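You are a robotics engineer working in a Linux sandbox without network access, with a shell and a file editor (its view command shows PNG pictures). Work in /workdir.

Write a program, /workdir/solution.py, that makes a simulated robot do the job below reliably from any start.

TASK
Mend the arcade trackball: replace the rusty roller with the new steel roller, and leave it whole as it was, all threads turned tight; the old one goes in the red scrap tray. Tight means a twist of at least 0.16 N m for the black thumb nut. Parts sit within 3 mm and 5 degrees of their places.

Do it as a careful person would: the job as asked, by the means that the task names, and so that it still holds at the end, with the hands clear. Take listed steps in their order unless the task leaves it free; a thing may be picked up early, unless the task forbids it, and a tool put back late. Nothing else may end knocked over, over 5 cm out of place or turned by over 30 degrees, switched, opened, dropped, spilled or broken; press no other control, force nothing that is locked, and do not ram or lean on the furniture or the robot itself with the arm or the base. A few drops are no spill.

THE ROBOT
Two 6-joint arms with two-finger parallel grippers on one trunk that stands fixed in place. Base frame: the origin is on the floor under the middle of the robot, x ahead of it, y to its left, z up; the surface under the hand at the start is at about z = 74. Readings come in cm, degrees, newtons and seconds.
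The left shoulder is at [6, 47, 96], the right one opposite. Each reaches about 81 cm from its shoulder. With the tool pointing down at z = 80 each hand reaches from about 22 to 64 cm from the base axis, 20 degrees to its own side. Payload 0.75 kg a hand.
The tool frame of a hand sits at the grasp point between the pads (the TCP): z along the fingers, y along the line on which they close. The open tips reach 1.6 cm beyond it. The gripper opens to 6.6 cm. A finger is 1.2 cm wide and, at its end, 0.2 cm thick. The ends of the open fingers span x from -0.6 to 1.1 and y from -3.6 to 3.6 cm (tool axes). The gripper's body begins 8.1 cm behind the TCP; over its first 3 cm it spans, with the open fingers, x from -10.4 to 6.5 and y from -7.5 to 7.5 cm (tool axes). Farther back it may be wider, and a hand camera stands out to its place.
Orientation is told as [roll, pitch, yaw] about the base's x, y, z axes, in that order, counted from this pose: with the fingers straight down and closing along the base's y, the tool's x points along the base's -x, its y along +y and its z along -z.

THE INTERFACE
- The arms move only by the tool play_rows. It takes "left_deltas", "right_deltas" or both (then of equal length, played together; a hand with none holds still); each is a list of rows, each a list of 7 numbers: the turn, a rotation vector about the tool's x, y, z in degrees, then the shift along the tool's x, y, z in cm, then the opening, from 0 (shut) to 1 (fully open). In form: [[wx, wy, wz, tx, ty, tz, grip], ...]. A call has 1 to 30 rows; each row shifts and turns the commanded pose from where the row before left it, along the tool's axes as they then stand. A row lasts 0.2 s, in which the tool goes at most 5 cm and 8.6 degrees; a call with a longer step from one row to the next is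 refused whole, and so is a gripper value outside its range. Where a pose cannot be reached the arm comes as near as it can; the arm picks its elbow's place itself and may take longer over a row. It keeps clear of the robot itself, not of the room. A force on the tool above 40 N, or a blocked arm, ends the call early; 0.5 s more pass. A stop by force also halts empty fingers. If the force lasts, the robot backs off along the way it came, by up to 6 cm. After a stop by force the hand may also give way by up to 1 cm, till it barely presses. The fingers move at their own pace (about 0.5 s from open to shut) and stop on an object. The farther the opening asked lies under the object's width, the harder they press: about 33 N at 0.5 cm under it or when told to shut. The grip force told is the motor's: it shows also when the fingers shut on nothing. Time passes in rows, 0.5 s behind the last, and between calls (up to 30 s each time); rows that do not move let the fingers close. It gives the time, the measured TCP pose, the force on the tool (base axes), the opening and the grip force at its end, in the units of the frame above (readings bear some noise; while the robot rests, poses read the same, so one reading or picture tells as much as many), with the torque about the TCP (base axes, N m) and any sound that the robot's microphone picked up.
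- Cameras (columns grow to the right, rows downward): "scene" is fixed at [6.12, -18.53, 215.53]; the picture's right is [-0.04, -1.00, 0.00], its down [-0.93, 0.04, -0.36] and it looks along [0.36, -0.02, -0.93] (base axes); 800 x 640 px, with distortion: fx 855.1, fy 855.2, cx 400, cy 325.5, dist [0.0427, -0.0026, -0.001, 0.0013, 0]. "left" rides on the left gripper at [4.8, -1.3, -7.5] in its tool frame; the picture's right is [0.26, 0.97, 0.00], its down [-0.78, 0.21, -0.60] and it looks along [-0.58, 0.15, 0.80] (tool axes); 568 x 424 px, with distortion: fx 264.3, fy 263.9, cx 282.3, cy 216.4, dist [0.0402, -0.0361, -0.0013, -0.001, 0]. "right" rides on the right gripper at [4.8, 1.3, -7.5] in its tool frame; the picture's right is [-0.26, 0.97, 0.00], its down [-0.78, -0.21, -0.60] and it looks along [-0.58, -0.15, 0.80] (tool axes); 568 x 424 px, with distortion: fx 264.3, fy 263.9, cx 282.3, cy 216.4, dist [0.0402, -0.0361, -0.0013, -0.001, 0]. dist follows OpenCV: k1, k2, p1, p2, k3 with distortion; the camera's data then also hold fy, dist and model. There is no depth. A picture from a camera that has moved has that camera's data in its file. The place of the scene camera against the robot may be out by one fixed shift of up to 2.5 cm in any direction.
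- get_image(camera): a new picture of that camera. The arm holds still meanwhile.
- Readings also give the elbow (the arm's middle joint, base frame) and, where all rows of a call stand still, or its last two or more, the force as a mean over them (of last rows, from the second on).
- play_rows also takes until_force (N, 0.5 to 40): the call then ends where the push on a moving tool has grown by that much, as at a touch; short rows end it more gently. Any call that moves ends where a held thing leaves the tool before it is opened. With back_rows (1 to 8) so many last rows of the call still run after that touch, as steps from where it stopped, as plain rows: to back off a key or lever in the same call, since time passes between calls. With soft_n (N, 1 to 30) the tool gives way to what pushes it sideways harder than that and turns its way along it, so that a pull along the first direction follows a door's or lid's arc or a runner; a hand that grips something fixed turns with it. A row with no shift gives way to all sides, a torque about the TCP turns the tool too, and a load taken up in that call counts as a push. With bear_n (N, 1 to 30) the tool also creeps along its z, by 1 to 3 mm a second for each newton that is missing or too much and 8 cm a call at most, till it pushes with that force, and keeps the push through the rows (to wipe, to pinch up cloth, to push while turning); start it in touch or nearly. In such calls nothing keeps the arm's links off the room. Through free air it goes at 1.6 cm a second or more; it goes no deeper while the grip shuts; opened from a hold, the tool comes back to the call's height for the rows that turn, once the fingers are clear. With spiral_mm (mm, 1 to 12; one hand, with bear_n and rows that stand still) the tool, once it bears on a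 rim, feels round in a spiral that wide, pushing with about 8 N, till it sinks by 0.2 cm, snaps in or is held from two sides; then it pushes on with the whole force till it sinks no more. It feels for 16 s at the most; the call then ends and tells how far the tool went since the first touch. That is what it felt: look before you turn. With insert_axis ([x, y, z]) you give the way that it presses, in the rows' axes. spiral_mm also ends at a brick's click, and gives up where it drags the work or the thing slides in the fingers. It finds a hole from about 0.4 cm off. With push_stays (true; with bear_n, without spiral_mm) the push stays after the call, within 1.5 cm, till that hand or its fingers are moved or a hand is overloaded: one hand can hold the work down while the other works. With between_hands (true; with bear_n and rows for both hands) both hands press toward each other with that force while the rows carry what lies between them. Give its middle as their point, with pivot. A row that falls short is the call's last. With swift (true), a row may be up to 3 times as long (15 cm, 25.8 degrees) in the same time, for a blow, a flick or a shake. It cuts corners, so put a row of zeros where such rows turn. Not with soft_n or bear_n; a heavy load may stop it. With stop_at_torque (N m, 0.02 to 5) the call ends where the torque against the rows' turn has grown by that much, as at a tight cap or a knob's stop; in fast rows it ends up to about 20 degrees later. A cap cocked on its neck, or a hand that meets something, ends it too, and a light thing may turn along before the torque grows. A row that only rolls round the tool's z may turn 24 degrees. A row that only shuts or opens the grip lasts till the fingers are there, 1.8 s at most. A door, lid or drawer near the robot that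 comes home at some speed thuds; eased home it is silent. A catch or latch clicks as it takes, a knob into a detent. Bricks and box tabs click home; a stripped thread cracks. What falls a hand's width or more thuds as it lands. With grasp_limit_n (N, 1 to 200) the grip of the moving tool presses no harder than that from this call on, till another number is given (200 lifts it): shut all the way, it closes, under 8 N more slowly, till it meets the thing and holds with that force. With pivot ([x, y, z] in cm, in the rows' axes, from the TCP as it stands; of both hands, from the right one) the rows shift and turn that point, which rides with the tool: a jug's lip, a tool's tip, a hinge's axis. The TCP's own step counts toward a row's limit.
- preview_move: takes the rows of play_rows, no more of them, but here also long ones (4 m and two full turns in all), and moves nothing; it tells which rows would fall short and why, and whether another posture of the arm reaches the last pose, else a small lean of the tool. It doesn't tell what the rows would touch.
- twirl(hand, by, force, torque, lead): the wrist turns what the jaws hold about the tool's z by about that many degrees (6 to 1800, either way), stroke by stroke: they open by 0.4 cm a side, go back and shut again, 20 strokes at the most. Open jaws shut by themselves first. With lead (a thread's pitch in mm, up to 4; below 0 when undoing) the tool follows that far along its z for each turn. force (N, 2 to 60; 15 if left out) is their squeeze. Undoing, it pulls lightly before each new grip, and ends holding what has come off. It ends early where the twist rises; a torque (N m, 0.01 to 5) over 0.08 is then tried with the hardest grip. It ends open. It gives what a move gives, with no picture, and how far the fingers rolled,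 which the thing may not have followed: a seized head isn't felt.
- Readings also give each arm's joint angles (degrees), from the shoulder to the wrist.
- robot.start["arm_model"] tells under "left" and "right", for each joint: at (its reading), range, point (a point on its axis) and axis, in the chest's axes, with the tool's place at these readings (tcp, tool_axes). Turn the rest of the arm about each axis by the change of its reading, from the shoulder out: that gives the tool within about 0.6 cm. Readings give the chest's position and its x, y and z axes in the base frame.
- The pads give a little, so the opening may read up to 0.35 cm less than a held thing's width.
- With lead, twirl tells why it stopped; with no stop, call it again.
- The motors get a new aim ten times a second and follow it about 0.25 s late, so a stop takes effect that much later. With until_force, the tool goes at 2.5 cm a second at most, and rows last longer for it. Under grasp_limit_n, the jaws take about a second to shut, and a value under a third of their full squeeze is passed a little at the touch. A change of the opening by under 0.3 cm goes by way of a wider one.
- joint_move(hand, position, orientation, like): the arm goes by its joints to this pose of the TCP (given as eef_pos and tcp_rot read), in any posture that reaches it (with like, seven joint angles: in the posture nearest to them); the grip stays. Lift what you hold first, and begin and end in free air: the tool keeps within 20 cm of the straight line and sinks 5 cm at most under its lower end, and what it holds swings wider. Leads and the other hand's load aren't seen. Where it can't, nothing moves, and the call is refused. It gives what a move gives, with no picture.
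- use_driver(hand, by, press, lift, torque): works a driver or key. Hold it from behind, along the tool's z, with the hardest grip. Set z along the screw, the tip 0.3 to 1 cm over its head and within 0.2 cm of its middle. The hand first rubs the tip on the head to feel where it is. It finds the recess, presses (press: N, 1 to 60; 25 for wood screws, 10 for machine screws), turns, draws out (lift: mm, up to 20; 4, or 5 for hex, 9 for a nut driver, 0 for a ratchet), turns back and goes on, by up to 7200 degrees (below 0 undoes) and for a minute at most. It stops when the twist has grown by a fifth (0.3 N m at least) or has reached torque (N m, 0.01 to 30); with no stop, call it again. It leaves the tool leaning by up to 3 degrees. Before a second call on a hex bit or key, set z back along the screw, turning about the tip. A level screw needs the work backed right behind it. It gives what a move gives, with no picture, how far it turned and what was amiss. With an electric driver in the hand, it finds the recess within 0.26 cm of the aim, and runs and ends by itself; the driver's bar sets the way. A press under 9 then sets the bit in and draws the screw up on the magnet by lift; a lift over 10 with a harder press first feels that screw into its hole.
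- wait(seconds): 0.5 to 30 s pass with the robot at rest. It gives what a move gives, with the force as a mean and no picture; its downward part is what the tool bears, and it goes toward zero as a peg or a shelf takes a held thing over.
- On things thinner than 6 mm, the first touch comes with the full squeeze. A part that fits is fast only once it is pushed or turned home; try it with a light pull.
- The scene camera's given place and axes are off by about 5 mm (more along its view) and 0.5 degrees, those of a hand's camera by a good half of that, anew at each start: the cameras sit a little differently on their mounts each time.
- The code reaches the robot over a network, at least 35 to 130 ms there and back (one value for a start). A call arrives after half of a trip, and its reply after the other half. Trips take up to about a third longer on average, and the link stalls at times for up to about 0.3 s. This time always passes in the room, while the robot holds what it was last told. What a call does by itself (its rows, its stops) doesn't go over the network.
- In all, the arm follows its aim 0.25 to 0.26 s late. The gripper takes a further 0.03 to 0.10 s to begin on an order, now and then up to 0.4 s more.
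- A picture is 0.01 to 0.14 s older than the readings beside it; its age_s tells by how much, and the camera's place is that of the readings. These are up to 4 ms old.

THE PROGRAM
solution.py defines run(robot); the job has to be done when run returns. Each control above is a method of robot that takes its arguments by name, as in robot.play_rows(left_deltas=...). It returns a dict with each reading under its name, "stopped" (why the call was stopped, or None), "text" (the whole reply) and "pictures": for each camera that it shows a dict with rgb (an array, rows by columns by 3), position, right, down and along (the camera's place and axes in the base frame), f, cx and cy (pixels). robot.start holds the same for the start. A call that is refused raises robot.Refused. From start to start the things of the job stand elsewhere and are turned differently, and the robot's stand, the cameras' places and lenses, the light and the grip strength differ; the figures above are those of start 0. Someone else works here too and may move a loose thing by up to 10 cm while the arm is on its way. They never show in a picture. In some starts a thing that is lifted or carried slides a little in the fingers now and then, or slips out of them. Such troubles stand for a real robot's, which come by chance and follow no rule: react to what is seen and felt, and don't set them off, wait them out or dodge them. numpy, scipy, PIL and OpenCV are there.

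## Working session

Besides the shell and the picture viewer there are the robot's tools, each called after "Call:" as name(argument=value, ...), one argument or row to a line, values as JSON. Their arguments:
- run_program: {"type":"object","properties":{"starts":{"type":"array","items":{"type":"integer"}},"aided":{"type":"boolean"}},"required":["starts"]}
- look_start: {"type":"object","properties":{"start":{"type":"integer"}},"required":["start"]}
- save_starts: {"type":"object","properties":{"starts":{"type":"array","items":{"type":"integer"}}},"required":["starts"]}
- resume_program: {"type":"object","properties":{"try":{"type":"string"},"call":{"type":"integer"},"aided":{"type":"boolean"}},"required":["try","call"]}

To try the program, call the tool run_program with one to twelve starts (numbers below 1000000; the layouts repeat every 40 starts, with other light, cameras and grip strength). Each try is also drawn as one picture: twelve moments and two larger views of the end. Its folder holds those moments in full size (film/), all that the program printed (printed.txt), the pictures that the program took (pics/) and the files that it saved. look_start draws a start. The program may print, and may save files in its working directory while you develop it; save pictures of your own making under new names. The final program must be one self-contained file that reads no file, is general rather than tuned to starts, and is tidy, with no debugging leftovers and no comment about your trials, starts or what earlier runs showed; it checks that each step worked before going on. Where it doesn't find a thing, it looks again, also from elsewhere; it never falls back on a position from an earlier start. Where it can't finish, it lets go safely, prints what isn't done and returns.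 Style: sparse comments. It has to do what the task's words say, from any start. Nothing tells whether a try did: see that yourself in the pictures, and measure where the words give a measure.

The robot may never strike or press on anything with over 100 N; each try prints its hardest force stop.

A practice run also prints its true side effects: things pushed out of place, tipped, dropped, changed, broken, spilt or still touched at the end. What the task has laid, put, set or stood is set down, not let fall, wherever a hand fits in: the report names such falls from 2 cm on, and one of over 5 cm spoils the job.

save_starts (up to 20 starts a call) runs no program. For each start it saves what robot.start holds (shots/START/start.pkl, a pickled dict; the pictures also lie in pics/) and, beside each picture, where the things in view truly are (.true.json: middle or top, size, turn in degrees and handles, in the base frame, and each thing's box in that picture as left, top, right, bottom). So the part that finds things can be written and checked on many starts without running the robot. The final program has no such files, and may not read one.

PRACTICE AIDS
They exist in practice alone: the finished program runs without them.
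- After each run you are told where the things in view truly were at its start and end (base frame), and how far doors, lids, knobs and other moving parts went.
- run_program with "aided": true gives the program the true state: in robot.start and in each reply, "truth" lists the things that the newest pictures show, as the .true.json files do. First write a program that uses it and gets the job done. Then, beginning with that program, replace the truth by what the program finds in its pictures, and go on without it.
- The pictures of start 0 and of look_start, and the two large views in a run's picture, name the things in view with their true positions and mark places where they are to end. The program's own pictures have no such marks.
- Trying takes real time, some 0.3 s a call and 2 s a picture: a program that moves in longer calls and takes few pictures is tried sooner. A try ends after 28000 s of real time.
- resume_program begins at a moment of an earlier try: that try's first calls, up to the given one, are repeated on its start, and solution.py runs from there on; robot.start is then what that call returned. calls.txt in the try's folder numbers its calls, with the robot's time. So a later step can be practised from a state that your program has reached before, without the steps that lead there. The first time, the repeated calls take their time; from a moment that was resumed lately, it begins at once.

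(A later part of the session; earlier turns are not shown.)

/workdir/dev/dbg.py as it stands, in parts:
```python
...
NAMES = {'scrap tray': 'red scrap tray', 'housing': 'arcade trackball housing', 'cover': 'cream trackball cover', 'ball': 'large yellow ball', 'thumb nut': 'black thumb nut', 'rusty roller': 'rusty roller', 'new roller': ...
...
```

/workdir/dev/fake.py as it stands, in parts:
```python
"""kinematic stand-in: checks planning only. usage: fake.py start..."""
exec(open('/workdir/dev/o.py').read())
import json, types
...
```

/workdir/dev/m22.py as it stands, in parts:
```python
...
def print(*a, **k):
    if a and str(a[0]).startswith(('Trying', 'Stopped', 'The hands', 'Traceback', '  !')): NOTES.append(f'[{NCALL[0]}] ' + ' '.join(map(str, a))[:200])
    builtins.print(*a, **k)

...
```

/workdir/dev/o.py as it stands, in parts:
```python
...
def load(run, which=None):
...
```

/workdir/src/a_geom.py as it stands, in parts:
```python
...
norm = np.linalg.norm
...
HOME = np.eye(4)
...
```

Call:
run_program(
  starts=[36,38,28,33,10,9,26],
  aided=true,
)

```text
start 36: the program ran to its end; ended at 787 s after 463 calls; force stops 0; side effects: none; picture: runs/040_start36/film.png
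truly, at the start (base frame, cm): new steel roller middle [57.4, -2.6, 75.7], turned -108.0 degrees; large yellow ball middle [46.0, -9.0, 79.6], turned -90.0 degrees; cream trackball cover middle [46.9, -9.0, 80.7], turned -90.0 degrees; black thumb nut middle [51.6, -9.0, 82.0], turned -90.0 degrees; red scrap tray top [47.5, 22.0, 75.2], turned -90.0 degrees; red scrap tray middle [47.5, 22.0, 76.0], turned -90.0 degrees; arcade trackball housing middle [46.9, -9.0, 78.3], turned -90.0 degrees; blue work board middle [53.5, -9.0, 75.4], turned -90.0 degrees; red trackball ball middle [46.3, 46.4, 76.4], turned -27.0 degrees; small white dish middle [46.3, 46.4, 75.0], turned -27.0 degrees
truly, at the end (base frame, cm): new steel roller middle [57.4, -2.6, 75.7], turned -108.0 degrees; large yellow ball middle [46.0, -9.0, 79.6], turned -90.0 degrees; cream trackball cover middle [46.9, -9.0, 80.7], turned -90.0 degrees; black thumb nut middle [52.7, -19.7, 75.5], turned 171.0 degrees; red scrap tray top [47.5, 22.0, 75.2], turned -90.0 degrees; red trackball ball middle [46.3, 46.4, 76.4], turned -27.0 degrees; small white dish middle [46.3, 46.4, 75.0], turned -27.0 degrees; red scrap tray middle [47.5, 22.0, 76.0], turned -90.0 degrees
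ked cover w0.92 F[0.4, 0.8, -4.0] tz-0.01 lean 0 roll -39
  ! DROP early cover [-0.02  0.04 11.01]
Trying again, because the cover was dropped.
418   inspect cover 0.20 0.12 None
Stopped, because the cover was not found. Not done: take off the cover; take out the ball; put the rusty roller in the scrap tray; seat the new roller; seat the ball; seat the cover; screw the thumb nut tight
                                                                                                                                                                                                                                                                                                                                                                                                                                                                                                                                                                                                                                                                                                                                                                                                                                                                                                                                                                                                                                                                                                                                                                                                                                                                                                                                                                                                                                                                                                                                                            
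[321]   ! DROP early thumb nut [ 5.43 -2.3   9.97]
[321] Trying again, because the thumb nut was dropped.
[407]   ! DROP early cover [-0.02  0.04 11.01]
[407] Trying again, because the cover was dropped.
[462] Stopped, because the cover was not found. Not done: take off the cover; take out the ball; put the rusty roller in the scrap tray; seat the new roller; seat the ball; seat the cover; screw the thumb n
END housing [0.   0.05 0.  ] new roller [-17.99  13.94   8.18  -1.43] ball [-0.05  0.   -0.  ] cover [0.   0.   0.   0.01] thumb nut [  1.05 -10.7   -6.5 ]
calls 463 pics 74 real 726 cpu 27 sim 786.5

start 38: the program ran to its end; ended at 2620 s after 1627 calls; force stops 0; side effects: none; picture: runs/040_start38/film.png
truly, at the start (base frame, cm): new steel roller middle [49.4, -26.0, 75.7], turned 158.0 degrees; large yellow ball middle [46.0, -4.0, 79.6], turned -90.0 degrees; cream trackball cover middle [46.8, -4.0, 80.7], turned -90.0 degrees; black thumb nut middle [51.6, -4.0, 82.0], turned -90.0 degrees; red scrap tray top [47.5, 27.0, 75.2], turned -90.0 degrees; arcade trackball housing middle [46.8, -4.0, 78.3], turned -90.0 degrees; red scrap tray middle [47.5, 27.0, 76.0], turned -90.0 degrees; blue work board middle [53.5, -4.0, 75.4], turned -90.0 degrees
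truly, at the end (base frame, cm): new steel roller middle [43.7, -6.2, 77.1], turned -95.0 degrees; steel roller middle [48.5, -2.2, 77.1], turned -6.0 degrees; large yellow ball middle [46.4, -4.5, 79.6], turned -110.0 degrees; cream trackball cover middle [47.2, -4.7, 80.7], turned -95.0 degrees; black thumb nut middle [52.0, -5.1, 82.0], turned -52.0 degrees; rusty roller middle [47.6, 26.6, 76.1], turned -91.0 degrees; red scrap tray top [47.5, 27.0, 75.2], turned -90.0 degrees; red trackball ball middle [47.4, 46.6, 76.4], turned 0.0 degrees; small white dish middle [47.4, 46.6, 75.0], turned 0.0 degrees; red scrap tray middle [47.5, 27.0, 76.0], turned -90.0 degrees
                                                                                                                                                                                                                                                                                                                                                                                                                                                                                                                                                                                                                                                                                                                                                                                                                                                                                                                                                                                                                                                                                                                                                                                                                                                                                                                                         
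[356]   ! DROP early thumb nut [ 5.75 -1.1   9.96]
[356] Trying again, because the thumb nut was dropped.
[431]   ! DROP early cover [ 0.24 -0.08 10.01]
[431] Trying again, because the cover was dropped.
[445] Trying again, because the cover is not where it was.
[513]   ! DROP early new roller [  4.91 -23.98   4.31]
[513] Trying again, because the new roller was dropped.
[594]   ! DROP early ball [ 0.77 -1.09  8.52]
[594] Trying again, because the ball was dropped.
[697]   ! DROP early rusty roller [-2.28 -1.42  5.78]
[697] Trying again, because the rusty roller was dropped.
[863]   ! DROP early new roller [  4.87 -24.21   5.45]
[863] Trying again, because the new roller was dropped.
[966]   ! DROP early ball [  8.27 -17.6    7.98]
[966] Trying again, because the ball was dropped.
[1066]   ! DROP early cover [-17.06  -0.04   7.6 ]
[1066] Trying again, because the cover was dropped.
[1161]   ! DROP early thumb nut [  5.91 -11.09   6.15]
[1161] Trying again, because the thumb nut was dropped.
END housing [-6.    0.35 -0.51] new roller [ 1.    0.01 -0.16 -0.  ] ball [ 0.05  0.01 -0.  ] cover [ 1.   -0.   -0.11  0.01] thumb nut [ 0.08 -0.    0.  ]
calls 1627 pics 235 real 2057 cpu 72 sim 2619.9

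start 28: the program ran to its end; ended at 849 s after 506 calls; force stops 0; side effects: none; picture: runs/040_start28/film.png
truly, at the start (base frame, cm): new steel roller middle [39.7, -28.0, 75.7], turned -118.0 degrees; steel roller middle [47.8, -1.5, 77.1], turned 0.0 degrees; large yellow ball middle [46.0, -4.0, 79.6], turned -90.0 degrees; cream trackball cover middle [46.8, -4.0, 80.7], turned -90.0 degrees; black thumb nut middle [51.6, -4.0, 82.0], turned -90.0 degrees; red scrap tray top [47.5, 27.0, 75.2], turned -90.0 degrees; arcade trackball housing middle [46.9, -4.0, 78.3], turned -90.0 degrees; blue work board middle [53.5, -4.0, 75.4], turned -90.0 degrees; red scrap tray middle [47.5, 27.0, 76.0], turned -90.0 degrees
truly, at the end (base frame, cm): new steel roller middle [33.0, -18.9, 74.9], turned -178.0 degrees; large yellow ball middle [46.1, -3.9, 79.6], turned -89.0 degrees; cream trackball cover middle [47.0, -3.9, 80.7], turned -89.0 degrees; black thumb nut middle [52.3, -15.4, 75.5], turned -72.0 degrees; red scrap tray top [47.5, 27.0, 75.2], turned -90.0 degrees; red scrap tray middle [47.5, 27.0, 76.0], turned -90.0 degrees
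ed cover w0.91 F[-1.3, -0.2, -4.1] tz0.01 lean 0 roll -43
  ! DROP early cover [ 0.01  0.13 12.29]
Trying again, because the cover was dropped.
461   inspect cover 0.16 0.06 None
Stopped, because the cover was not found. Not done: take off the cover; take out the ball; put the rusty roller in the scrap tray; seat the new roller; seat the ball; seat the cover; screw the thumb nut tight
                                                                                                                                                                                                                                                                                                                                                                                                                                                                                                                                                                                                                                                                                                                                                                                                                                                                                                                                                                                                                                                                                                                                                                                                                                                                                                                                                                                                                                                                                                                                                            
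[370]   ! DROP early thumb nut [ 5.76 -3.2  10.11]
[370] Trying again, because the thumb nut was dropped.
[450]   ! DROP early cover [ 0.01  0.13 12.29]
[450] Trying again, because the cover was dropped.
[505] Stopped, because the cover was not found. Not done: take off the cover; take out the ball; put the rusty roller in the scrap tray; seat the new roller; seat the ball; seat the cover; screw the thumb n
END housing [1.   0.15 0.09] new roller [-88.93 -10.38 -13.43  -2.23] ball [-0.05  0.01 -0.  ] cover [0.   0.   0.   0.01] thumb nut [  0.55 -11.58  -6.5 ]
calls 506 pics 74 real 756 cpu 27 sim 848.8

start 33: the program ran to its end; ended at 877 s after 525 calls; force stops 0; side effects: none; picture: runs/040_start33/film.png
truly, at the start (base frame, cm): new steel roller middle [39.7, -28.0, 75.7], turned -57.0 degrees; large yellow ball middle [46.0, -4.0, 79.6], turned -90.0 degrees; cream trackball cover middle [46.8, -4.0, 80.7], turned -90.0 degrees; black thumb nut middle [51.6, -4.0, 82.0], turned -90.0 degrees; red scrap tray top [47.5, 27.0, 75.2], turned -90.0 degrees; arcade trackball housing middle [46.9, -4.0, 78.3], turned -90.0 degrees; blue work board middle [53.5, -4.0, 75.4], turned -90.0 degrees; red scrap tray middle [47.5, 27.0, 76.0], turned -90.0 degrees
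truly, at the end (base frame, cm): new steel roller middle [39.7, -28.0, 75.7], turned -57.0 degrees; large yellow ball middle [46.2, -4.0, 79.6], turned -91.0 degrees; cream trackball cover middle [47.0, -4.1, 80.7], turned -90.0 degrees; red scrap tray top [47.5, 27.0, 75.2], turned -90.0 degrees; red scrap tray middle [47.5, 27.0, 76.0], turned -90.0 degrees; small white dish middle [50.2, 46.8, 75.0], turned -6.0 degrees
ver w0.9 F[5.7, 4.3, -1.7] tz-0.06 lean 0 roll -43
  ! DROP early cover [ 0.29  0.11 11.01]
Trying again, because the cover was dropped.
480   inspect cover 0.18 0.09 None
Stopped, because the cover was not found. Not done: take off the cover; take out the ball; put the rusty roller in the scrap tray; seat the new roller; seat the ball; seat the cover; screw the thumb nut tight
                                                                                                                                                                                                                                                                                                                                                                                                                                                                                                                                                                                                                                                                                                                                                                                                                                                                                                                                                                                                                                                                                                                                                                                                                                                                                                                                                                                                                                                                                                                                                            
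[386]   ! DROP early thumb nut [ 5.46 -1.22  9.96]
[386] Trying again, because the thumb nut was dropped.
[469]   ! DROP early cover [ 0.29  0.11 11.01]
[469] Trying again, because the cover was dropped.
[524] Stopped, because the cover was not found. Not done: take off the cover; take out the ball; put the rusty roller in the scrap tray; seat the new roller; seat the ball; seat the cover; screw the thumb n
END housing [ 0.    0.25 -0.1 ] new roller [ 32.98  -4.21 -22.15  -1.43] ball [-0.05  0.1  -0.  ] cover [ 0.   -0.1   0.    0.01] thumb nut [ -0.95 -11.    -6.5 ]
calls 525 pics 71 real 795 cpu 27 sim 877.3

start 10: the program ran to its end; ended at 720 s after 404 calls; force stops 0; side effects: none; picture: runs/040_start10/film.png
truly, at the start (base frame, cm): new steel roller middle [60.3, -19.2, 75.7], turned -131.0 degrees; large yellow ball middle [46.0, -24.0, 79.6], turned -90.0 degrees; cream trackball cover middle [46.8, -24.0, 80.7], turned -90.0 degrees; black thumb nut middle [51.6, -24.0, 82.0], turned -90.0 degrees; red scrap tray top [47.5, 7.0, 75.2], turned -90.0 degrees; red scrap tray middle [47.5, 7.0, 76.0], turned -90.0 degrees; red trackball ball middle [44.5, 26.2, 76.4], turned 17.0 degrees; arcade trackball housing middle [46.9, -24.0, 78.3], turned -90.0 degrees; small white dish middle [44.5, 26.2, 75.0], turned 17.0 degrees; blue work board middle [53.5, -24.0, 75.4], turned -90.0 degrees
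truly, at the end (base frame, cm): new steel roller middle [60.3, -19.2, 75.7], turned -131.0 degrees; steel roller middle [47.9, -21.6, 77.1], turned 0.0 degrees; large yellow ball middle [46.0, -24.1, 79.6], turned -90.0 degrees; cream trackball cover middle [46.7, -24.2, 81.2], turned -91.0 degrees; black thumb nut middle [58.7, -27.4, 75.5], turned -96.0 degrees; red scrap tray top [47.5, 7.0, 75.2], turned -90.0 degrees; red trackball ball middle [44.5, 26.2, 76.4], turned 17.0 degrees; small white dish middle [44.5, 26.2, 75.0], turned 17.0 degrees; arcade trackball housing middle [46.9, -24.1, 78.3], turned -90.0 degrees; blue work board middle [53.5, -24.0, 75.4], turned -90.0 degrees
over w0.92 F[-0.7, 0.3, -3.6] tz-0.02 lean 1 roll -25
  ! DROP early cover [-0.11 -0.18 10.88]
Trying again, because the cover was dropped.
360   inspect cover 0.39 0.19 None
Stopped, because the cover was not found. Not done: take off the cover; take out the ball; put the rusty roller in the scrap tray; seat the new roller; seat the ball; seat the cover; screw the thumb nut tight
                                                                                                                                                                                                                                                                                                                                                                                                                                                                                                                                                                                                                                                                                                                                                                                                                                                                                                                                                                                                                                                                                                                                                                                                                                                                                                                                                                 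                                                                                                                                                                                           
[262]   ! DROP early thumb nut [ 6.87 -0.84 10.19]
[262] Trying again, because the thumb nut was dropped.
[349]   ! DROP early cover [-0.11 -0.18 10.88]
[349] Trying again, because the cover was dropped.
[403] Stopped, because the cover was not found. Not done: take off the cover; take out the ball; put the rusty roller in the scrap tray; seat the new roller; seat the ball; seat the cover; screw the thumb n
END housing [ 0.    0.05 -0.1 ] new roller [-40.97  16.95   6.63  -1.43] ball [-0.05  0.   -0.  ] cover [-1.   -0.2  -0.09  0.51] thumb nut [ 7.05 -3.3  -6.5 ]
calls 404 pics 72 real 647 cpu 26 sim 719.8

start 9: the program ran to its end; ended at 822 s after 485 calls; force stops 0; side effects: none; picture: runs/040_start9/film.png
truly, at the start (base frame, cm): new steel roller middle [45.2, 5.9, 75.7], turned -18.0 degrees; large yellow ball middle [46.0, -4.0, 79.6], turned -90.0 degrees; cream trackball cover middle [46.8, -4.0, 80.7], turned -90.0 degrees; black thumb nut middle [51.6, -4.0, 82.0], turned -90.0 degrees; red scrap tray top [47.5, 27.0, 75.2], turned -90.0 degrees; arcade trackball housing middle [46.9, -4.0, 78.3], turned -90.0 degrees; red scrap tray middle [47.5, 27.0, 76.0], turned -90.0 degrees; blue work board middle [53.5, -4.0, 75.4], turned -90.0 degrees; red trackball ball middle [47.6, 45.2, 76.4], turned 19.0 degrees; small white dish middle [47.6, 45.2, 75.0], turned 19.0 degrees
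truly, at the end (base frame, cm): new steel roller middle [45.2, 5.9, 75.7], turned -18.0 degrees; large yellow ball middle [46.1, -3.9, 79.6], turned -89.0 degrees; cream trackball cover middle [47.0, -3.9, 80.7], turned -89.0 degrees; black thumb nut middle [51.1, -15.0, 75.5], turned 170.0 degrees; red scrap tray top [47.5, 27.0, 75.2], turned -90.0 degrees; red trackball ball middle [47.6, 45.2, 76.4], turned 19.0 degrees; small white dish middle [47.6, 45.2, 75.0], turned 19.0 degrees; red scrap tray middle [47.5, 27.0, 76.0], turned -90.0 degrees
icked cover w0.91 F[-0.2, -0.5, -4.2] tz-0.01 lean 0 roll -42
  ! DROP early cover [ 0.07  0.04 11.28]
Trying again, because the cover was dropped.
440   inspect cover 0.15 0.12 None
Stopped, because the cover was not found. Not done: take off the cover; take out the ball; put the rusty roller in the scrap tray; seat the new roller; seat the ball; seat the cover; screw the thumb nut tight
                                                                                                                                                                                                                                                                                                                                                                                                                                                                                                                                                                                                                                                                                                                                                                                                                                                                                                                                                                                                                                                                                                                                                                                                                                                                                                                                                                                                                                                                                                       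                                                     
[342]   ! DROP early thumb nut [ 5.44 -3.4   9.62]
[342] Trying again, because the thumb nut was dropped.
[429]   ! DROP early cover [ 0.07  0.04 11.28]
[429] Trying again, because the cover was dropped.
[484] Stopped, because the cover was not found. Not done: take off the cover; take out the ball; put the rusty roller in the scrap tray; seat the new roller; seat the ball; seat the cover; screw the thumb n
END housing [1.   0.05 0.09] new roller [70.95  1.34 11.45 -1.43] ball [ 0.05  0.01 -0.  ] cover [0.   0.1  0.   0.01] thumb nut [ -0.55 -11.18  -6.5 ]
calls 485 pics 74 real 777 cpu 28 sim 822.3

start 26: the program ran to its end; ended at 861 s after 529 calls; force stops 0; side effects: none; picture: runs/040_start26/film.png
truly, at the start (base frame, cm): new steel roller middle [53.0, -27.5, 75.7], turned -102.0 degrees; large yellow ball middle [51.0, -9.0, 79.6], turned -90.0 degrees; cream trackball cover middle [51.8, -9.0, 80.7], turned -90.0 degrees; black thumb nut middle [56.6, -9.0, 82.0], turned -90.0 degrees; red scrap tray top [52.5, 22.0, 75.2], turned -90.0 degrees; red scrap tray middle [52.5, 22.0, 76.0], turned -90.0 degrees; arcade trackball housing middle [51.9, -9.0, 78.3], turned -90.0 degrees; blue work board middle [58.5, -9.0, 75.4], turned -90.0 degrees
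truly, at the end (base frame, cm): new steel roller middle [53.1, -27.5, 75.7], turned -102.0 degrees; large yellow ball middle [51.1, -9.0, 79.6], turned -90.0 degrees; cream trackball cover middle [52.0, -9.0, 80.7], turned -90.0 degrees; black thumb nut middle [54.0, -20.1, 75.5], turned 117.0 degrees; red scrap tray top [52.5, 22.0, 75.2], turned -90.0 degrees; red trackball ball middle [55.9, 48.5, 76.4], turned -13.0 degrees; small white dish middle [55.9, 48.5, 75.0], turned -13.0 degrees; red scrap tray middle [52.5, 22.0, 76.0], turned -90.0 degrees
ed cover w0.92 F[-0.2, 0.4, -3.4] tz-0.02 lean 0 roll -36
  ! DROP early cover [ 0.2   0.05 11.28]
Trying again, because the cover was dropped.
484   inspect cover 0.14 0.12 None
Stopped, because the cover was not found. Not done: take off the cover; take out the ball; put the rusty roller in the scrap tray; seat the new roller; seat the ball; seat the cover; screw the thumb nut tight
                                                                                                                                                                                                                                                                                                                                                                                                                                                                                                                                                                                                                                                                                                                                                                                                                                                                                                                                                                                                                                                                                                                                                                                                                                                                                                                                                                                                                                                                                                      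                                                      
[377]   ! DROP early thumb nut [ 5.74 -0.04 10.62]
[377] Trying again, because the thumb nut was dropped.
[473]   ! DROP early cover [ 0.2   0.05 11.28]
[473] Trying again, because the cover was dropped.
[528] Stopped, because the cover was not found. Not done: take off the cover; take out the ball; put the rusty roller in the scrap tray; seat the new roller; seat the ball; seat the cover; screw the thumb n
END housing [0.   0.15 0.  ] new roller [-11.99   4.51 -16.71  -1.43] ball [-0.05  0.   -0.  ] cover [0.   0.   0.   0.01] thumb nut [ -2.75 -11.1   -6.5 ]
calls 529 pics 74 real 760 cpu 27 sim 861.0
```

```bash
cd /workdir
cat > dev/moves.py <<'EOF'
exec(open('/workdir/dev/o.py').read())
for f in sorted(sum([glob.glob(f'/workdir/runs/{r}*/log.pkl') for r in sys.argv[1:]], [])):
    L = pickle.load(open(f, 'rb'))['views']; prev = None
    for d in L:
        if prev:
            for n, t in d['truth'].items():
                p = prev['truth'].get(n)
                short = {v: k for k, v in NAMES.items()}.get(n, n)
                if p and norm(np.subtract(p['centre'], t['centre'])) > 1.5 and not d['tag'].endswith(short) and not ('nut' in n and not d['tag']):
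                    print(f.split('/')[3], n, p['centre'], t['centre'], '|', prev['n'], prev['tag'], prev.get('hand', HOME)[:3, 3], '->', d['n'], d['tag'], d.get('hand', HOME)[:3, 3])
        prev = d
EOF
python3 dev/moves.py 040 038 032; grep rss runs/040_start38/printed.txt | tr '\n' ' '; grep -v track runs/040_start28/printed.txt | grep -v twist | head -24 | cut -c1-200
```

```text
032_start8 rusty roller [47.2, 16.6, 79.6] [47.5, 15.6, 84.4] | 516 hover rusty roller [ 1.25 31.26  5.74] -> 519 inspect scrap tray [ 2.08 29.98 10.51]
032_start8 rusty roller [47.5, 15.6, 84.4] [45.9, 16.4, 84.5] | 519 inspect scrap tray [ 2.08 29.98 10.51] -> 522 inspect scrap tray [ 0.48 29.98 10.6 ]
032_start8 rusty roller [45.9, 16.4, 84.5] [46.4, 18.2, 84.8] | 522 inspect scrap tray [ 0.48 29.98 10.6 ] -> 525 inspect scrap tray [ 0.28 31.6  10.94]
038_start36 steel roller [48.5, -6.3, 77.1] [46.4, -6.5, 77.1] | 555 reach new roller [10.61  4.76  4.34] -> 564 inspect housing [-1.73 -0.73 10.24]
038_start38 rusty roller [21.1, 7.3, 78.5] [43.0, 17.4, 78.9] | 547 hover rusty roller [-24.87  12.05   4.77] -> 551 inspect scrap tray [-3.99 21.11  5.24]
038_start38 rusty roller [43.0, 17.4, 78.9] [41.2, 18.6, 81.7] | 551 inspect scrap tray [-3.99 21.11  5.24] -> 554 inspect scrap tray [-4.96 22.22  8.37]
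038_start38 rusty roller [41.2, 18.6, 81.7] [41.6, 20.9, 82.1] | 554 inspect scrap tray [-4.96 22.22  8.37] -> 557 inspect scrap tray [-4.2  23.83  8.27]
038_start38 rusty roller [41.6, 20.9, 82.1] [32.6, 23.5, 83.5] | 559  [0. 0. 0.] -> 562  [-13.5   27.12  10.14]
038_start38 rusty roller [32.6, 23.5, 83.5] [42.6, 18.8, 83.5] | 562  [-13.5   27.12  10.14] -> 565  [-3.59 22.49 10.16]
038_start38 rusty roller [42.6, 18.8, 83.5] [33.0, 17.2, 85.9] | 565  [-3.59 22.49 10.16] -> 568  [-13.02  21.13  12.62]
038_start38 rusty roller [33.0, 17.2, 85.9] [45.6, 16.7, 84.8] | 568  [-13.02  21.13  12.62] -> 571  [-0.7  20.37 11.46]
038_start38 rusty roller [45.6, 16.7, 84.8] [34.0, 11.1, 89.3] | 571  [-0.7  20.37 11.46] -> 574  [-11.96  15.3   15.96]
038_start38 rusty roller [34.0, 11.1, 89.3] [46.1, 9.9, 85.9] | 574  [-11.96  15.3   15.96] -> 577  [ 0.02 13.84 12.66]
038_start38 rusty roller [46.1, 9.9, 85.9] [44.0, 17.8, 80.0] | 577  [ 0.02 13.84 12.66] -> 580 inspect scrap tray [-3.02 21.45  6.25]
038_start38 rusty roller [44.0, 17.8, 80.0] [41.1, 18.2, 81.6] | 580 inspect scrap tray [-3.02 21.45  6.25] -> 583 inspect scrap tray [-5.14 21.88  8.29]
038_start38 rusty roller [41.1, 18.2, 81.6] [41.8, 20.5, 84.2] | 583 inspect scrap tray [-5.14 21.88  8.29] -> 586 inspect scrap tray [-4.06 23.34 10.42]
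038_start38 rusty roller [41.8, 20.5, 84.2] [44.4, 16.9, 80.5] | 586 inspect scrap tray [-4.06 23.34 10.42] -> 589 inspect scrap tray [-2.62 20.64  6.78]
038_start38 rusty roller [44.4, 16.9, 80.5] [42.0, 17.5, 81.0] | 589 inspect scrap tray [-2.62 20.64  6.78] -> 592 inspect scrap tray [-4.24 21.14  7.72]
038_start38 rusty roller [42.0, 17.5, 81.0] [42.6, 19.8, 81.1] | 592 inspect scrap tray [-4.24 21.14  7.72] -> 595 inspect scrap tray [-3.22 22.65  7.26]
038_start38 rusty roller [42.6, 19.8, 81.1] [44.7, 17.7, 81.0] | 595 inspect scrap tray [-3.22 22.65  7.26] -> 598 inspect scrap tray [-2.33 21.33  7.24]
038_start38 rusty roller [44.7, 17.7, 81.0] [41.6, 18.7, 81.1] | 598 inspect scrap tray [-2.33 21.33  7.24] -> 601 inspect scrap tray [-4.59 22.25  7.71]
038_start38 rusty roller [41.6, 18.7, 81.1] [43.5, 17.4, 79.1] | 601 inspect scrap tray [-4.59 22.25  7.71] -> 605 inspect scrap tray [-3.48 21.11  5.34]
038_start38 rusty roller [43.5, 17.4, 79.1] [41.2, 18.7, 84.5] | 605 inspect scrap tray [-3.48 21.11  5.34] -> 608 inspect scrap tray [-5.06 22.25 11.13]
038_start38 rusty roller [41.2, 18.7, 84.5] [41.5, 20.8, 81.3] | 608 inspect scrap tray [-5.06 22.25 11.13] -> 611 inspect scrap tray [-4.27 23.7   7.54]
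038_start38 rusty roller [41.6, 20.8, 81.4] [32.3, 23.7, 83.4] | 613  [0. 0. 0.] -> 616  [-13.83  27.3   10.1 ]
038_start38 rusty roller [32.3, 23.7, 83.4] [42.7, 18.6, 82.7] | 616  [-13.83  27.3   10.1 ] -> 619  [-3.55 22.24  9.36]
038_start38 rusty roller [42.7, 18.6, 82.7] [33.0, 17.5, 87.1] | 619  [-3.55 22.24  9.36] -> 622  [-13.05  21.41  14.02]
038_start38 rusty roller [33.0, 17.5, 87.1] [45.4, 16.7, 83.0] | 622  [-13.05  21.41  14.02] -> 625  [-0.87 20.29  9.87]
038_start38 rusty roller [45.4, 16.7, 83.0] [33.9, 11.0, 88.7] | 625  [-0.87 20.29  9.87] -> 628  [-12.03  15.27  15.62]
038_start38 rusty roller [33.9, 11.0, 88.7] [46.3, 9.8, 85.9] | 628  [-12.03  15.27  15.62] -> 631  [ 0.19 13.75 12.89]
038_start38 rusty roller [46.3, 9.8, 85.9] [44.0, 17.6, 80.8] | 631  [ 0.19 13.75 12.89] -> 634 inspect scrap tray [-3.15 21.22  7.28]
038_start38 rusty roller [44.0, 17.6, 80.8] [41.1, 18.3, 81.4] | 634 inspect scrap tray [-3.15 21.22  7.28] -> 637 inspect scrap tray [-5.16 21.86  8.25]
038_start38 rusty roller [41.1, 18.3, 81.4] [41.6, 20.5, 81.3] | 637 inspect scrap tray [-5.16 21.86  8.25] -> 640 inspect scrap tray [-4.21 23.22  7.66]
038_start38 rusty roller [41.6, 20.5, 81.3] [44.8, 17.6, 80.1] | 640 inspect scrap tray [-4.21 23.22  7.66] -> 643 inspect scrap tray [-2.42 21.18  6.53]
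038_start38 rusty roller [44.8, 17.6, 80.1] [41.9, 17.7, 81.3] | 643 inspect scrap tray [-2.42 21.18  6.53] -> 646 inspect scrap tray [-4.39 21.24  8.26]
038_start38 rusty roller [41.9, 17.7, 81.3] [42.3, 20.0, 82.0] | 646 inspect scrap tray [-4.39 21.24  8.26] -> 649 inspect scrap tray [-3.49 22.68  8.33]
038_start38 rusty roller [42.3, 20.0, 82.0] [44.8, 18.2, 80.5] | 649 inspect scrap tray [-3.49 22.68  8.33] -> 652 inspect scrap tray [-2.49 21.81  7.  ]
038_start38 rusty roller [44.8, 18.2, 80.5] [41.7, 18.9, 80.9] | 652 inspect scrap tray [-2.49 21.81  7.  ] -> 655 inspect scrap tray [-4.62 22.41  7.82]
038_start38 rusty roller [41.7, 18.9, 80.9] [43.6, 17.5, 78.8] | 655 inspect scrap tray [-4.62 22.41  7.82] -> 659 inspect scrap tray [-3.61 21.1   5.28]
038_start38 rusty roller [43.6, 17.5, 78.8] [41.2, 18.9, 84.3] | 659 inspect scrap tray [-3.61 21.1   5.28] -> 662 inspect scrap tray [-5.05 22.38 11.35]
038_start38 rusty roller [41.2, 18.9, 84.3] [41.5, 21.1, 81.0] | 662 inspect scrap tray [-5.05 22.38 11.35] -> 665 inspect scrap tray [-4.26 23.78  7.4 ]
038_start38 rusty roller [41.5, 21.2, 81.0] [32.5, 23.7, 83.5] | 667  [0. 0. 0.] -> 670  [-13.68  27.29  10.45]
038_start38 rusty roller [32.5, 23.7, 83.5] [42.5, 18.6, 81.6] | 670  [-13.68  27.29  10.45] -> 673  [-3.74 22.25  8.7 ]
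038_start38 rusty roller [42.5, 18.6, 81.6] [33.0, 17.4, 86.7] | 673  [-3.74 22.25  8.7 ] -> 676  [-13.    21.28  13.85]
038_start38 rusty roller [33.0, 17.4, 86.7] [45.7, 16.4, 82.7] | 676  [-13.    21.28  13.85] -> 679  [-0.56 20.06  9.87]
038_start38 rusty roller [45.7, 16.4, 82.7] [33.9, 11.1, 88.8] | 679  [-0.56 20.06  9.87] -> 682  [-12.    15.34  15.95]
038_start38 rusty roller [33.9, 11.1, 88.8] [46.1, 9.8, 85.2] | 682  [-12.    15.34  15.95] -> 685  [ 0.09 13.71 12.34]
038_start38 rusty roller [46.1, 9.8, 85.2] [44.2, 17.3, 80.6] | 685  [ 0.09 13.71 12.34] -> 688 inspect scrap tray [-3.14 20.98  7.23]
038_start38 rusty roller [44.2, 17.3, 80.6] [41.1, 18.3, 81.3] | 688 inspect scrap tray [-3.14 20.98  7.23] -> 691 inspect scrap tray [-5.17 21.88  8.42]
038_start38 rusty roller [41.1, 18.3, 81.3] [41.5, 20.7, 81.0] | 691 inspect scrap tray [-5.17 21.88  8.42] -> 694 inspect scrap tray [-4.25 23.22  7.5 ]
038_start38 rusty roller [41.5, 20.7, 81.0] [45.1, 17.1, 79.9] | 694 inspect scrap tray [-4.25 23.22  7.5 ] -> 697 inspect scrap tray [-2.4  20.72  6.53]
038_start38 rusty roller [45.1, 17.1, 79.9] [42.6, 18.1, 80.8] | 697 inspect scrap tray [-2.4  20.72  6.53] -> 700 inspect scrap tray [-3.74 21.58  8.08]
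038_start38 rusty roller [42.6, 18.1, 80.8] [42.7, 20.4, 80.2] | 700 inspect scrap tray [-3.74 21.58  8.08] -> 703 inspect scrap tray [-3.02 22.82  6.81]
038_start38 rusty roller [42.7, 20.4, 80.2] [45.1, 18.1, 80.5] | 703 inspect scrap tray [-3.02 22.82  6.81] -> 706 inspect scrap tray [-2.33 21.58  7.13]
038_start38 rusty roller [45.1, 18.1, 80.5] [41.6, 19.0, 80.5] | 706 inspect scrap tray [-2.33 21.58  7.13] -> 709 inspect scrap tray [-4.77 22.43  7.74]
038_start38 rusty roller [41.6, 19.0, 80.5] [44.0, 17.8, 79.2] | 709 inspect scrap tray [-4.77 22.43  7.74] -> 713 inspect scrap tray [-3.45 21.3   6.03]
038_start38 rusty roller [44.0, 17.8, 79.2] [41.0, 18.5, 80.4] | 713 inspect scrap tray [-3.45 21.3   6.03] -> 716 inspect scrap tray [-5.27 22.04  7.74]
038_start38 rusty roller [41.0, 18.5, 80.4] [41.7, 21.4, 82.2] | 716 inspect scrap tray [-5.27 22.04  7.74] -> 719 inspect scrap tray [-3.97 23.73  8.87]
038_start38 rusty roller [41.8, 21.4, 82.2] [32.8, 23.8, 82.8] | 721  [0. 0. 0.] -> 724  [-13.43  27.2   10.13]
038_start38 rusty roller [32.8, 23.8, 82.8] [42.6, 19.0, 82.1] | 724  [-13.43  27.2   10.13] -> 727  [-3.75 22.4   9.57]
038_start38 rusty roller [42.6, 19.0, 82.1] [33.1, 17.3, 86.0] | 727  [-3.75 22.4   9.57] -> 730  [-12.97  21.14  13.47]
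038_start38 rusty roller [33.1, 17.3, 86.0] [45.6, 16.7, 82.7] | 730  [-12.97  21.14  13.47] -> 733  [-0.72 20.18 10.12]
038_start38 rusty roller [45.6, 16.7, 82.7] [34.0, 11.1, 88.5] | 733  [-0.72 20.18 10.12] -> 736  [-11.96  15.33  16.01]
038_start38 rusty roller [34.0, 11.1, 88.5] [46.3, 10.1, 84.9] | 736  [-11.96  15.33  16.01] -> 739  [ 0.08 13.85 12.51]
038_start38 rusty roller [46.3, 10.1, 84.9] [44.6, 18.3, 79.6] | 739  [ 0.08 13.85 12.51] -> 742 inspect scrap tray [-2.97 21.66  6.43]
038_start38 rusty roller [44.6, 18.3, 79.6] [41.2, 18.5, 80.7] | 742 inspect scrap tray [-2.97 21.66  6.43] -> 745 inspect scrap tray [-5.18 21.73  8.33]
038_start38 rusty roller [41.2, 18.5, 80.7] [41.7, 21.0, 81.3] | 745 inspect scrap tray [-5.18 21.73  8.33] -> 748 inspect scrap tray [-4.09 23.12  8.14]
038_start38 rusty roller [41.7, 21.0, 81.3] [45.2, 17.2, 79.9] | 748 inspect scrap tray [-4.09 23.12  8.14] -> 751 inspect scrap tray [-2.44 20.64  6.9 ]
038_start38 rusty roller [45.2, 17.2, 79.9] [42.3, 17.7, 80.0] | 751 inspect scrap tray [-2.44 20.64  6.9 ] -> 754 inspect scrap tray [-4.07 20.99  7.61]
038_start38 rusty roller [42.3, 17.7, 80.0] [42.7, 20.5, 80.3] | 754 inspect scrap tray [-4.07 20.99  7.61] -> 757 inspect scrap tray [-3.1  22.67  7.14]
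038_start38 rusty roller [42.7, 20.5, 80.3] [44.8, 18.2, 80.3] | 757 inspect scrap tray [-3.1  22.67  7.14] -> 760 inspect scrap tray [-2.9  21.43  7.25]
038_start38 rusty roller [44.8, 18.2, 80.3] [41.4, 19.0, 80.3] | 760 inspect scrap tray [-2.9  21.43  7.25] -> 763 inspect scrap tray [-5.04 22.23  7.9 ]
038_start38 rusty roller [41.4, 19.0, 80.3] [44.1, 17.8, 78.7] | 763 inspect scrap tray [-5.04 22.23  7.9 ] -> 767 inspect scrap tray [-3.52 21.13  5.66]
038_start38 rusty roller [44.1, 17.8, 78.7] [41.2, 18.7, 80.4] | 767 inspect scrap tray [-3.52 21.13  5.66] -> 770 inspect scrap tray [-5.21 22.06  7.95]
038_start38 rusty roller [41.2, 18.7, 80.4] [41.6, 21.8, 81.6] | 770 inspect scrap tray [-5.21 22.06  7.95] -> 773 inspect scrap tray [-4.23 23.9   8.46]
038_start38 rusty roller [41.6, 21.8, 81.7] [32.9, 23.9, 82.7] | 775  [0. 0. 0.] -> 778  [-13.42  27.15  10.23]
038_start38 rusty roller [32.9, 23.9, 82.7] [42.8, 19.1, 82.0] | 778  [-13.42  27.15  10.23] -> 781  [-3.57 22.44  9.55]
038_start38 rusty roller [42.8, 19.1, 82.0] [33.0, 17.5, 86.3] | 781  [-3.57 22.44  9.55] -> 784  [-13.14  21.23  14.03]
038_start38 rusty roller [33.0, 17.5, 86.3] [45.6, 16.9, 82.3] | 784  [-13.14  21.23  14.03] -> 787  [-0.79 20.23  9.92]
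038_start38 rusty roller [45.6, 16.9, 82.3] [34.0, 11.2, 88.1] | 787  [-0.79 20.23  9.92] -> 790  [-11.94  15.34  15.84]
038_start38 rusty roller [34.0, 11.2, 88.1] [46.2, 10.0, 84.7] | 790  [-11.94  15.34  15.84] -> 793  [-0.02 13.69 12.56]
038_start38 rusty roller [46.2, 10.0, 84.7] [44.6, 17.8, 80.2] | 793  [-0.02 13.69 12.56] -> 796 inspect scrap tray [-3.06 21.11  7.26]
038_start38 rusty roller [44.6, 17.8, 80.2] [41.4, 18.6, 80.7] | 796 inspect scrap tray [-3.06 21.11  7.26] -> 799 inspect scrap tray [-5.06 21.82  8.28]
038_start38 rusty roller [41.4, 18.6, 80.7] [41.9, 21.2, 80.9] | 799 inspect scrap tray [-5.06 21.82  8.28] -> 802 inspect scrap tray [-3.97 23.2   7.76]
038_start38 rusty roller [41.9, 21.2, 80.9] [45.2, 17.3, 79.3] | 802 inspect scrap tray [-3.97 23.2   7.76] -> 805 inspect scrap tray [-2.41 20.55  6.38]
038_start38 rusty roller [45.2, 17.3, 79.3] [42.8, 18.1, 80.1] | 805 inspect scrap tray [-2.41 20.55  6.38] -> 808 inspect scrap tray [-3.64 21.26  7.72]
038_start38 rusty roller [42.8, 18.1, 80.1] [43.0, 20.7, 80.3] | 808 inspect scrap tray [-3.64 21.26  7.72] -> 811 inspect scrap tray [-2.87 22.76  7.14]
038_start38 rusty roller [43.0, 20.7, 80.3] [45.4, 18.7, 80.5] | 811 inspect scrap tray [-2.87 22.76  7.14] -> 814 inspect scrap tray [-2.38 21.81  7.55]
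038_start38 rusty roller [45.4, 18.7, 80.5] [41.8, 19.1, 79.6] | 814 inspect scrap tray [-2.38 21.81  7.55] -> 817 inspect scrap tray [-4.72 22.16  7.29]
038_start38 rusty roller [41.8, 19.1, 79.6] [42.8, 23.1, 84.0] | 817 inspect scrap tray [-4.72 22.16  7.29] -> 820 inspect scrap tray [-3.12 24.95 10.82]
038_start38 rusty roller [42.8, 23.1, 83.9] [44.1, 17.9, 78.3] | 822  [0. 0. 0.] -> 826 inspect scrap tray [-3.57 21.1   5.41]
038_start38 rusty roller [44.1, 17.9, 78.3] [41.5, 19.3, 83.1] | 826 inspect scrap tray [-3.57 21.1   5.41] -> 829 inspect scrap tray [-5.01 22.33 10.94]
038_start38 rusty roller [41.5, 19.3, 83.1] [41.6, 22.0, 80.9] | 829 inspect scrap tray [-5.01 22.33 10.94] -> 832 inspect scrap tray [-4.27 23.84  7.9 ]
038_start38 rusty roller [41.6, 22.0, 80.9] [32.7, 24.1, 82.4] | 834  [0. 0. 0.] -> 837  [-13.67  27.17  10.19]
038_start38 rusty roller [32.7, 24.1, 82.4] [42.9, 19.3, 81.7] | 837  [-13.67  27.17  10.19] -> 840  [-3.61 22.41  9.57]
038_start38 rusty roller [42.9, 19.3, 81.7] [33.2, 17.7, 85.9] | 840  [-3.61 22.41  9.57] -> 843  [-13.01  21.27  13.86]
038_start38 rusty roller [33.2, 17.7, 85.9] [46.0, 16.8, 82.1] | 843  [-13.01  21.27  13.86] -> 846  [-0.57 20.    9.97]
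038_start38 rusty roller [46.0, 16.8, 82.1] [34.1, 11.5, 87.9] | 846  [-0.57 20.    9.97] -> 849  [-11.88  15.56  15.89]
038_start38 rusty roller [34.1, 11.5, 87.9] [46.3, 10.1, 84.8] | 849  [-11.88  15.56  15.89] -> 852  [ 0.05 13.73 12.85]
040_start28 new steel roller [39.7, -28.0, 75.7] [33.0, -18.9, 74.9] | 235 reach thumb nut [ 5.36 -0.1  10.72] -> 276 reach thumb nut [ 4.7  -0.84 13.95]
87 rss 356 415 rss 356 496 rss 356 672 rss 356 838 rss 356 938 rss 356 1041 rss 356 1142 rss 356 1626 rss 356 31 cal right 0.90
59 cal left 0.90
68   inspect scrap tray 0.79 0.40 0.78 0.63 0.51 0.01 0.51 0.00 (array([ 1.49, 31.11,  0.  ]), 'err[-0.01  0.11  0.  ] y-0 t0/0')
78   inspect ball rest 0.74 0.76 0.74 0.75 0.05 0.03 0.07 0.02 (array([  8.94, -18.56,   0.  ]), 'err[-0.06 -0.16  0.  ] t0/')
87   inspect new roller 0.84 0.83 0.84 0.86 (array([ -6.18, -23.76,   0.92]), 'err[-0.02 -0.02  0.05] y0 t5/5')
87 t 146 sim 164
87 rss 356
Done: find the parts
368   pull True gap 1.19->1.93 share 0.89 0.85 z 8.99->9.72 F 0->-1 nut[-0.05 -0.08  1.29] y-104 t0 cover[1.   0.05 0.09]
  ! DROP early thumb nut [ 5.76 -3.2  10.11]
Trying again, because the thumb nut was dropped.
390   inspect thumb nut 0.21 0.07 0.51 0.38 0.30 0.15 0.30 0.26 0.63 0.59 0.59 0.46 0.15 0.20 (array([4.8 , 0.03, 7.45]), 'err[-0.2  -0.07 -0.05] t8/34')
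390   choose thumb nut right ['15', '6'] ['15', '0']
405   picked thumb nut w2.64 F[-0.3, -0.1, -3.1] tz-0.01 lean 11 roll 18
408     hold thumb nut 0.38 [  0.08 -15.27   0.    -0.65  -0.02   0.51] err[ 0.32  0.26 -0.58] t16/22
413     hold thumb nut 0.60 [ 0.1  -0.42  0.03 -0.03 -0.04  0.  ] err[-0.05  0.27 -0.71] t0/17
418   release thumb nut w2.63 F[1.7, 0.8, 1.2] tz0.02 [  6.05 -11.03   0.66]
429   inspect thumb nut 0.91 0.71 0.88 0.90 0.21 0.15 0.24 0.16 (array([  6.29, -11.43,   0.71]), 'err[-0.01 -0.03  0.01] t1/0')
429 t 676 sim 725
429 rss 356
Done: take off the thumb nut
429   choose cover right ['1', '0'] ['1', '0']
448   picked cover w0.91 F[-1.3, -0.2, -4.1] tz0.01 lean 0 roll -43
  ! DROP early cover [ 0.01  0.13 12.29]
```

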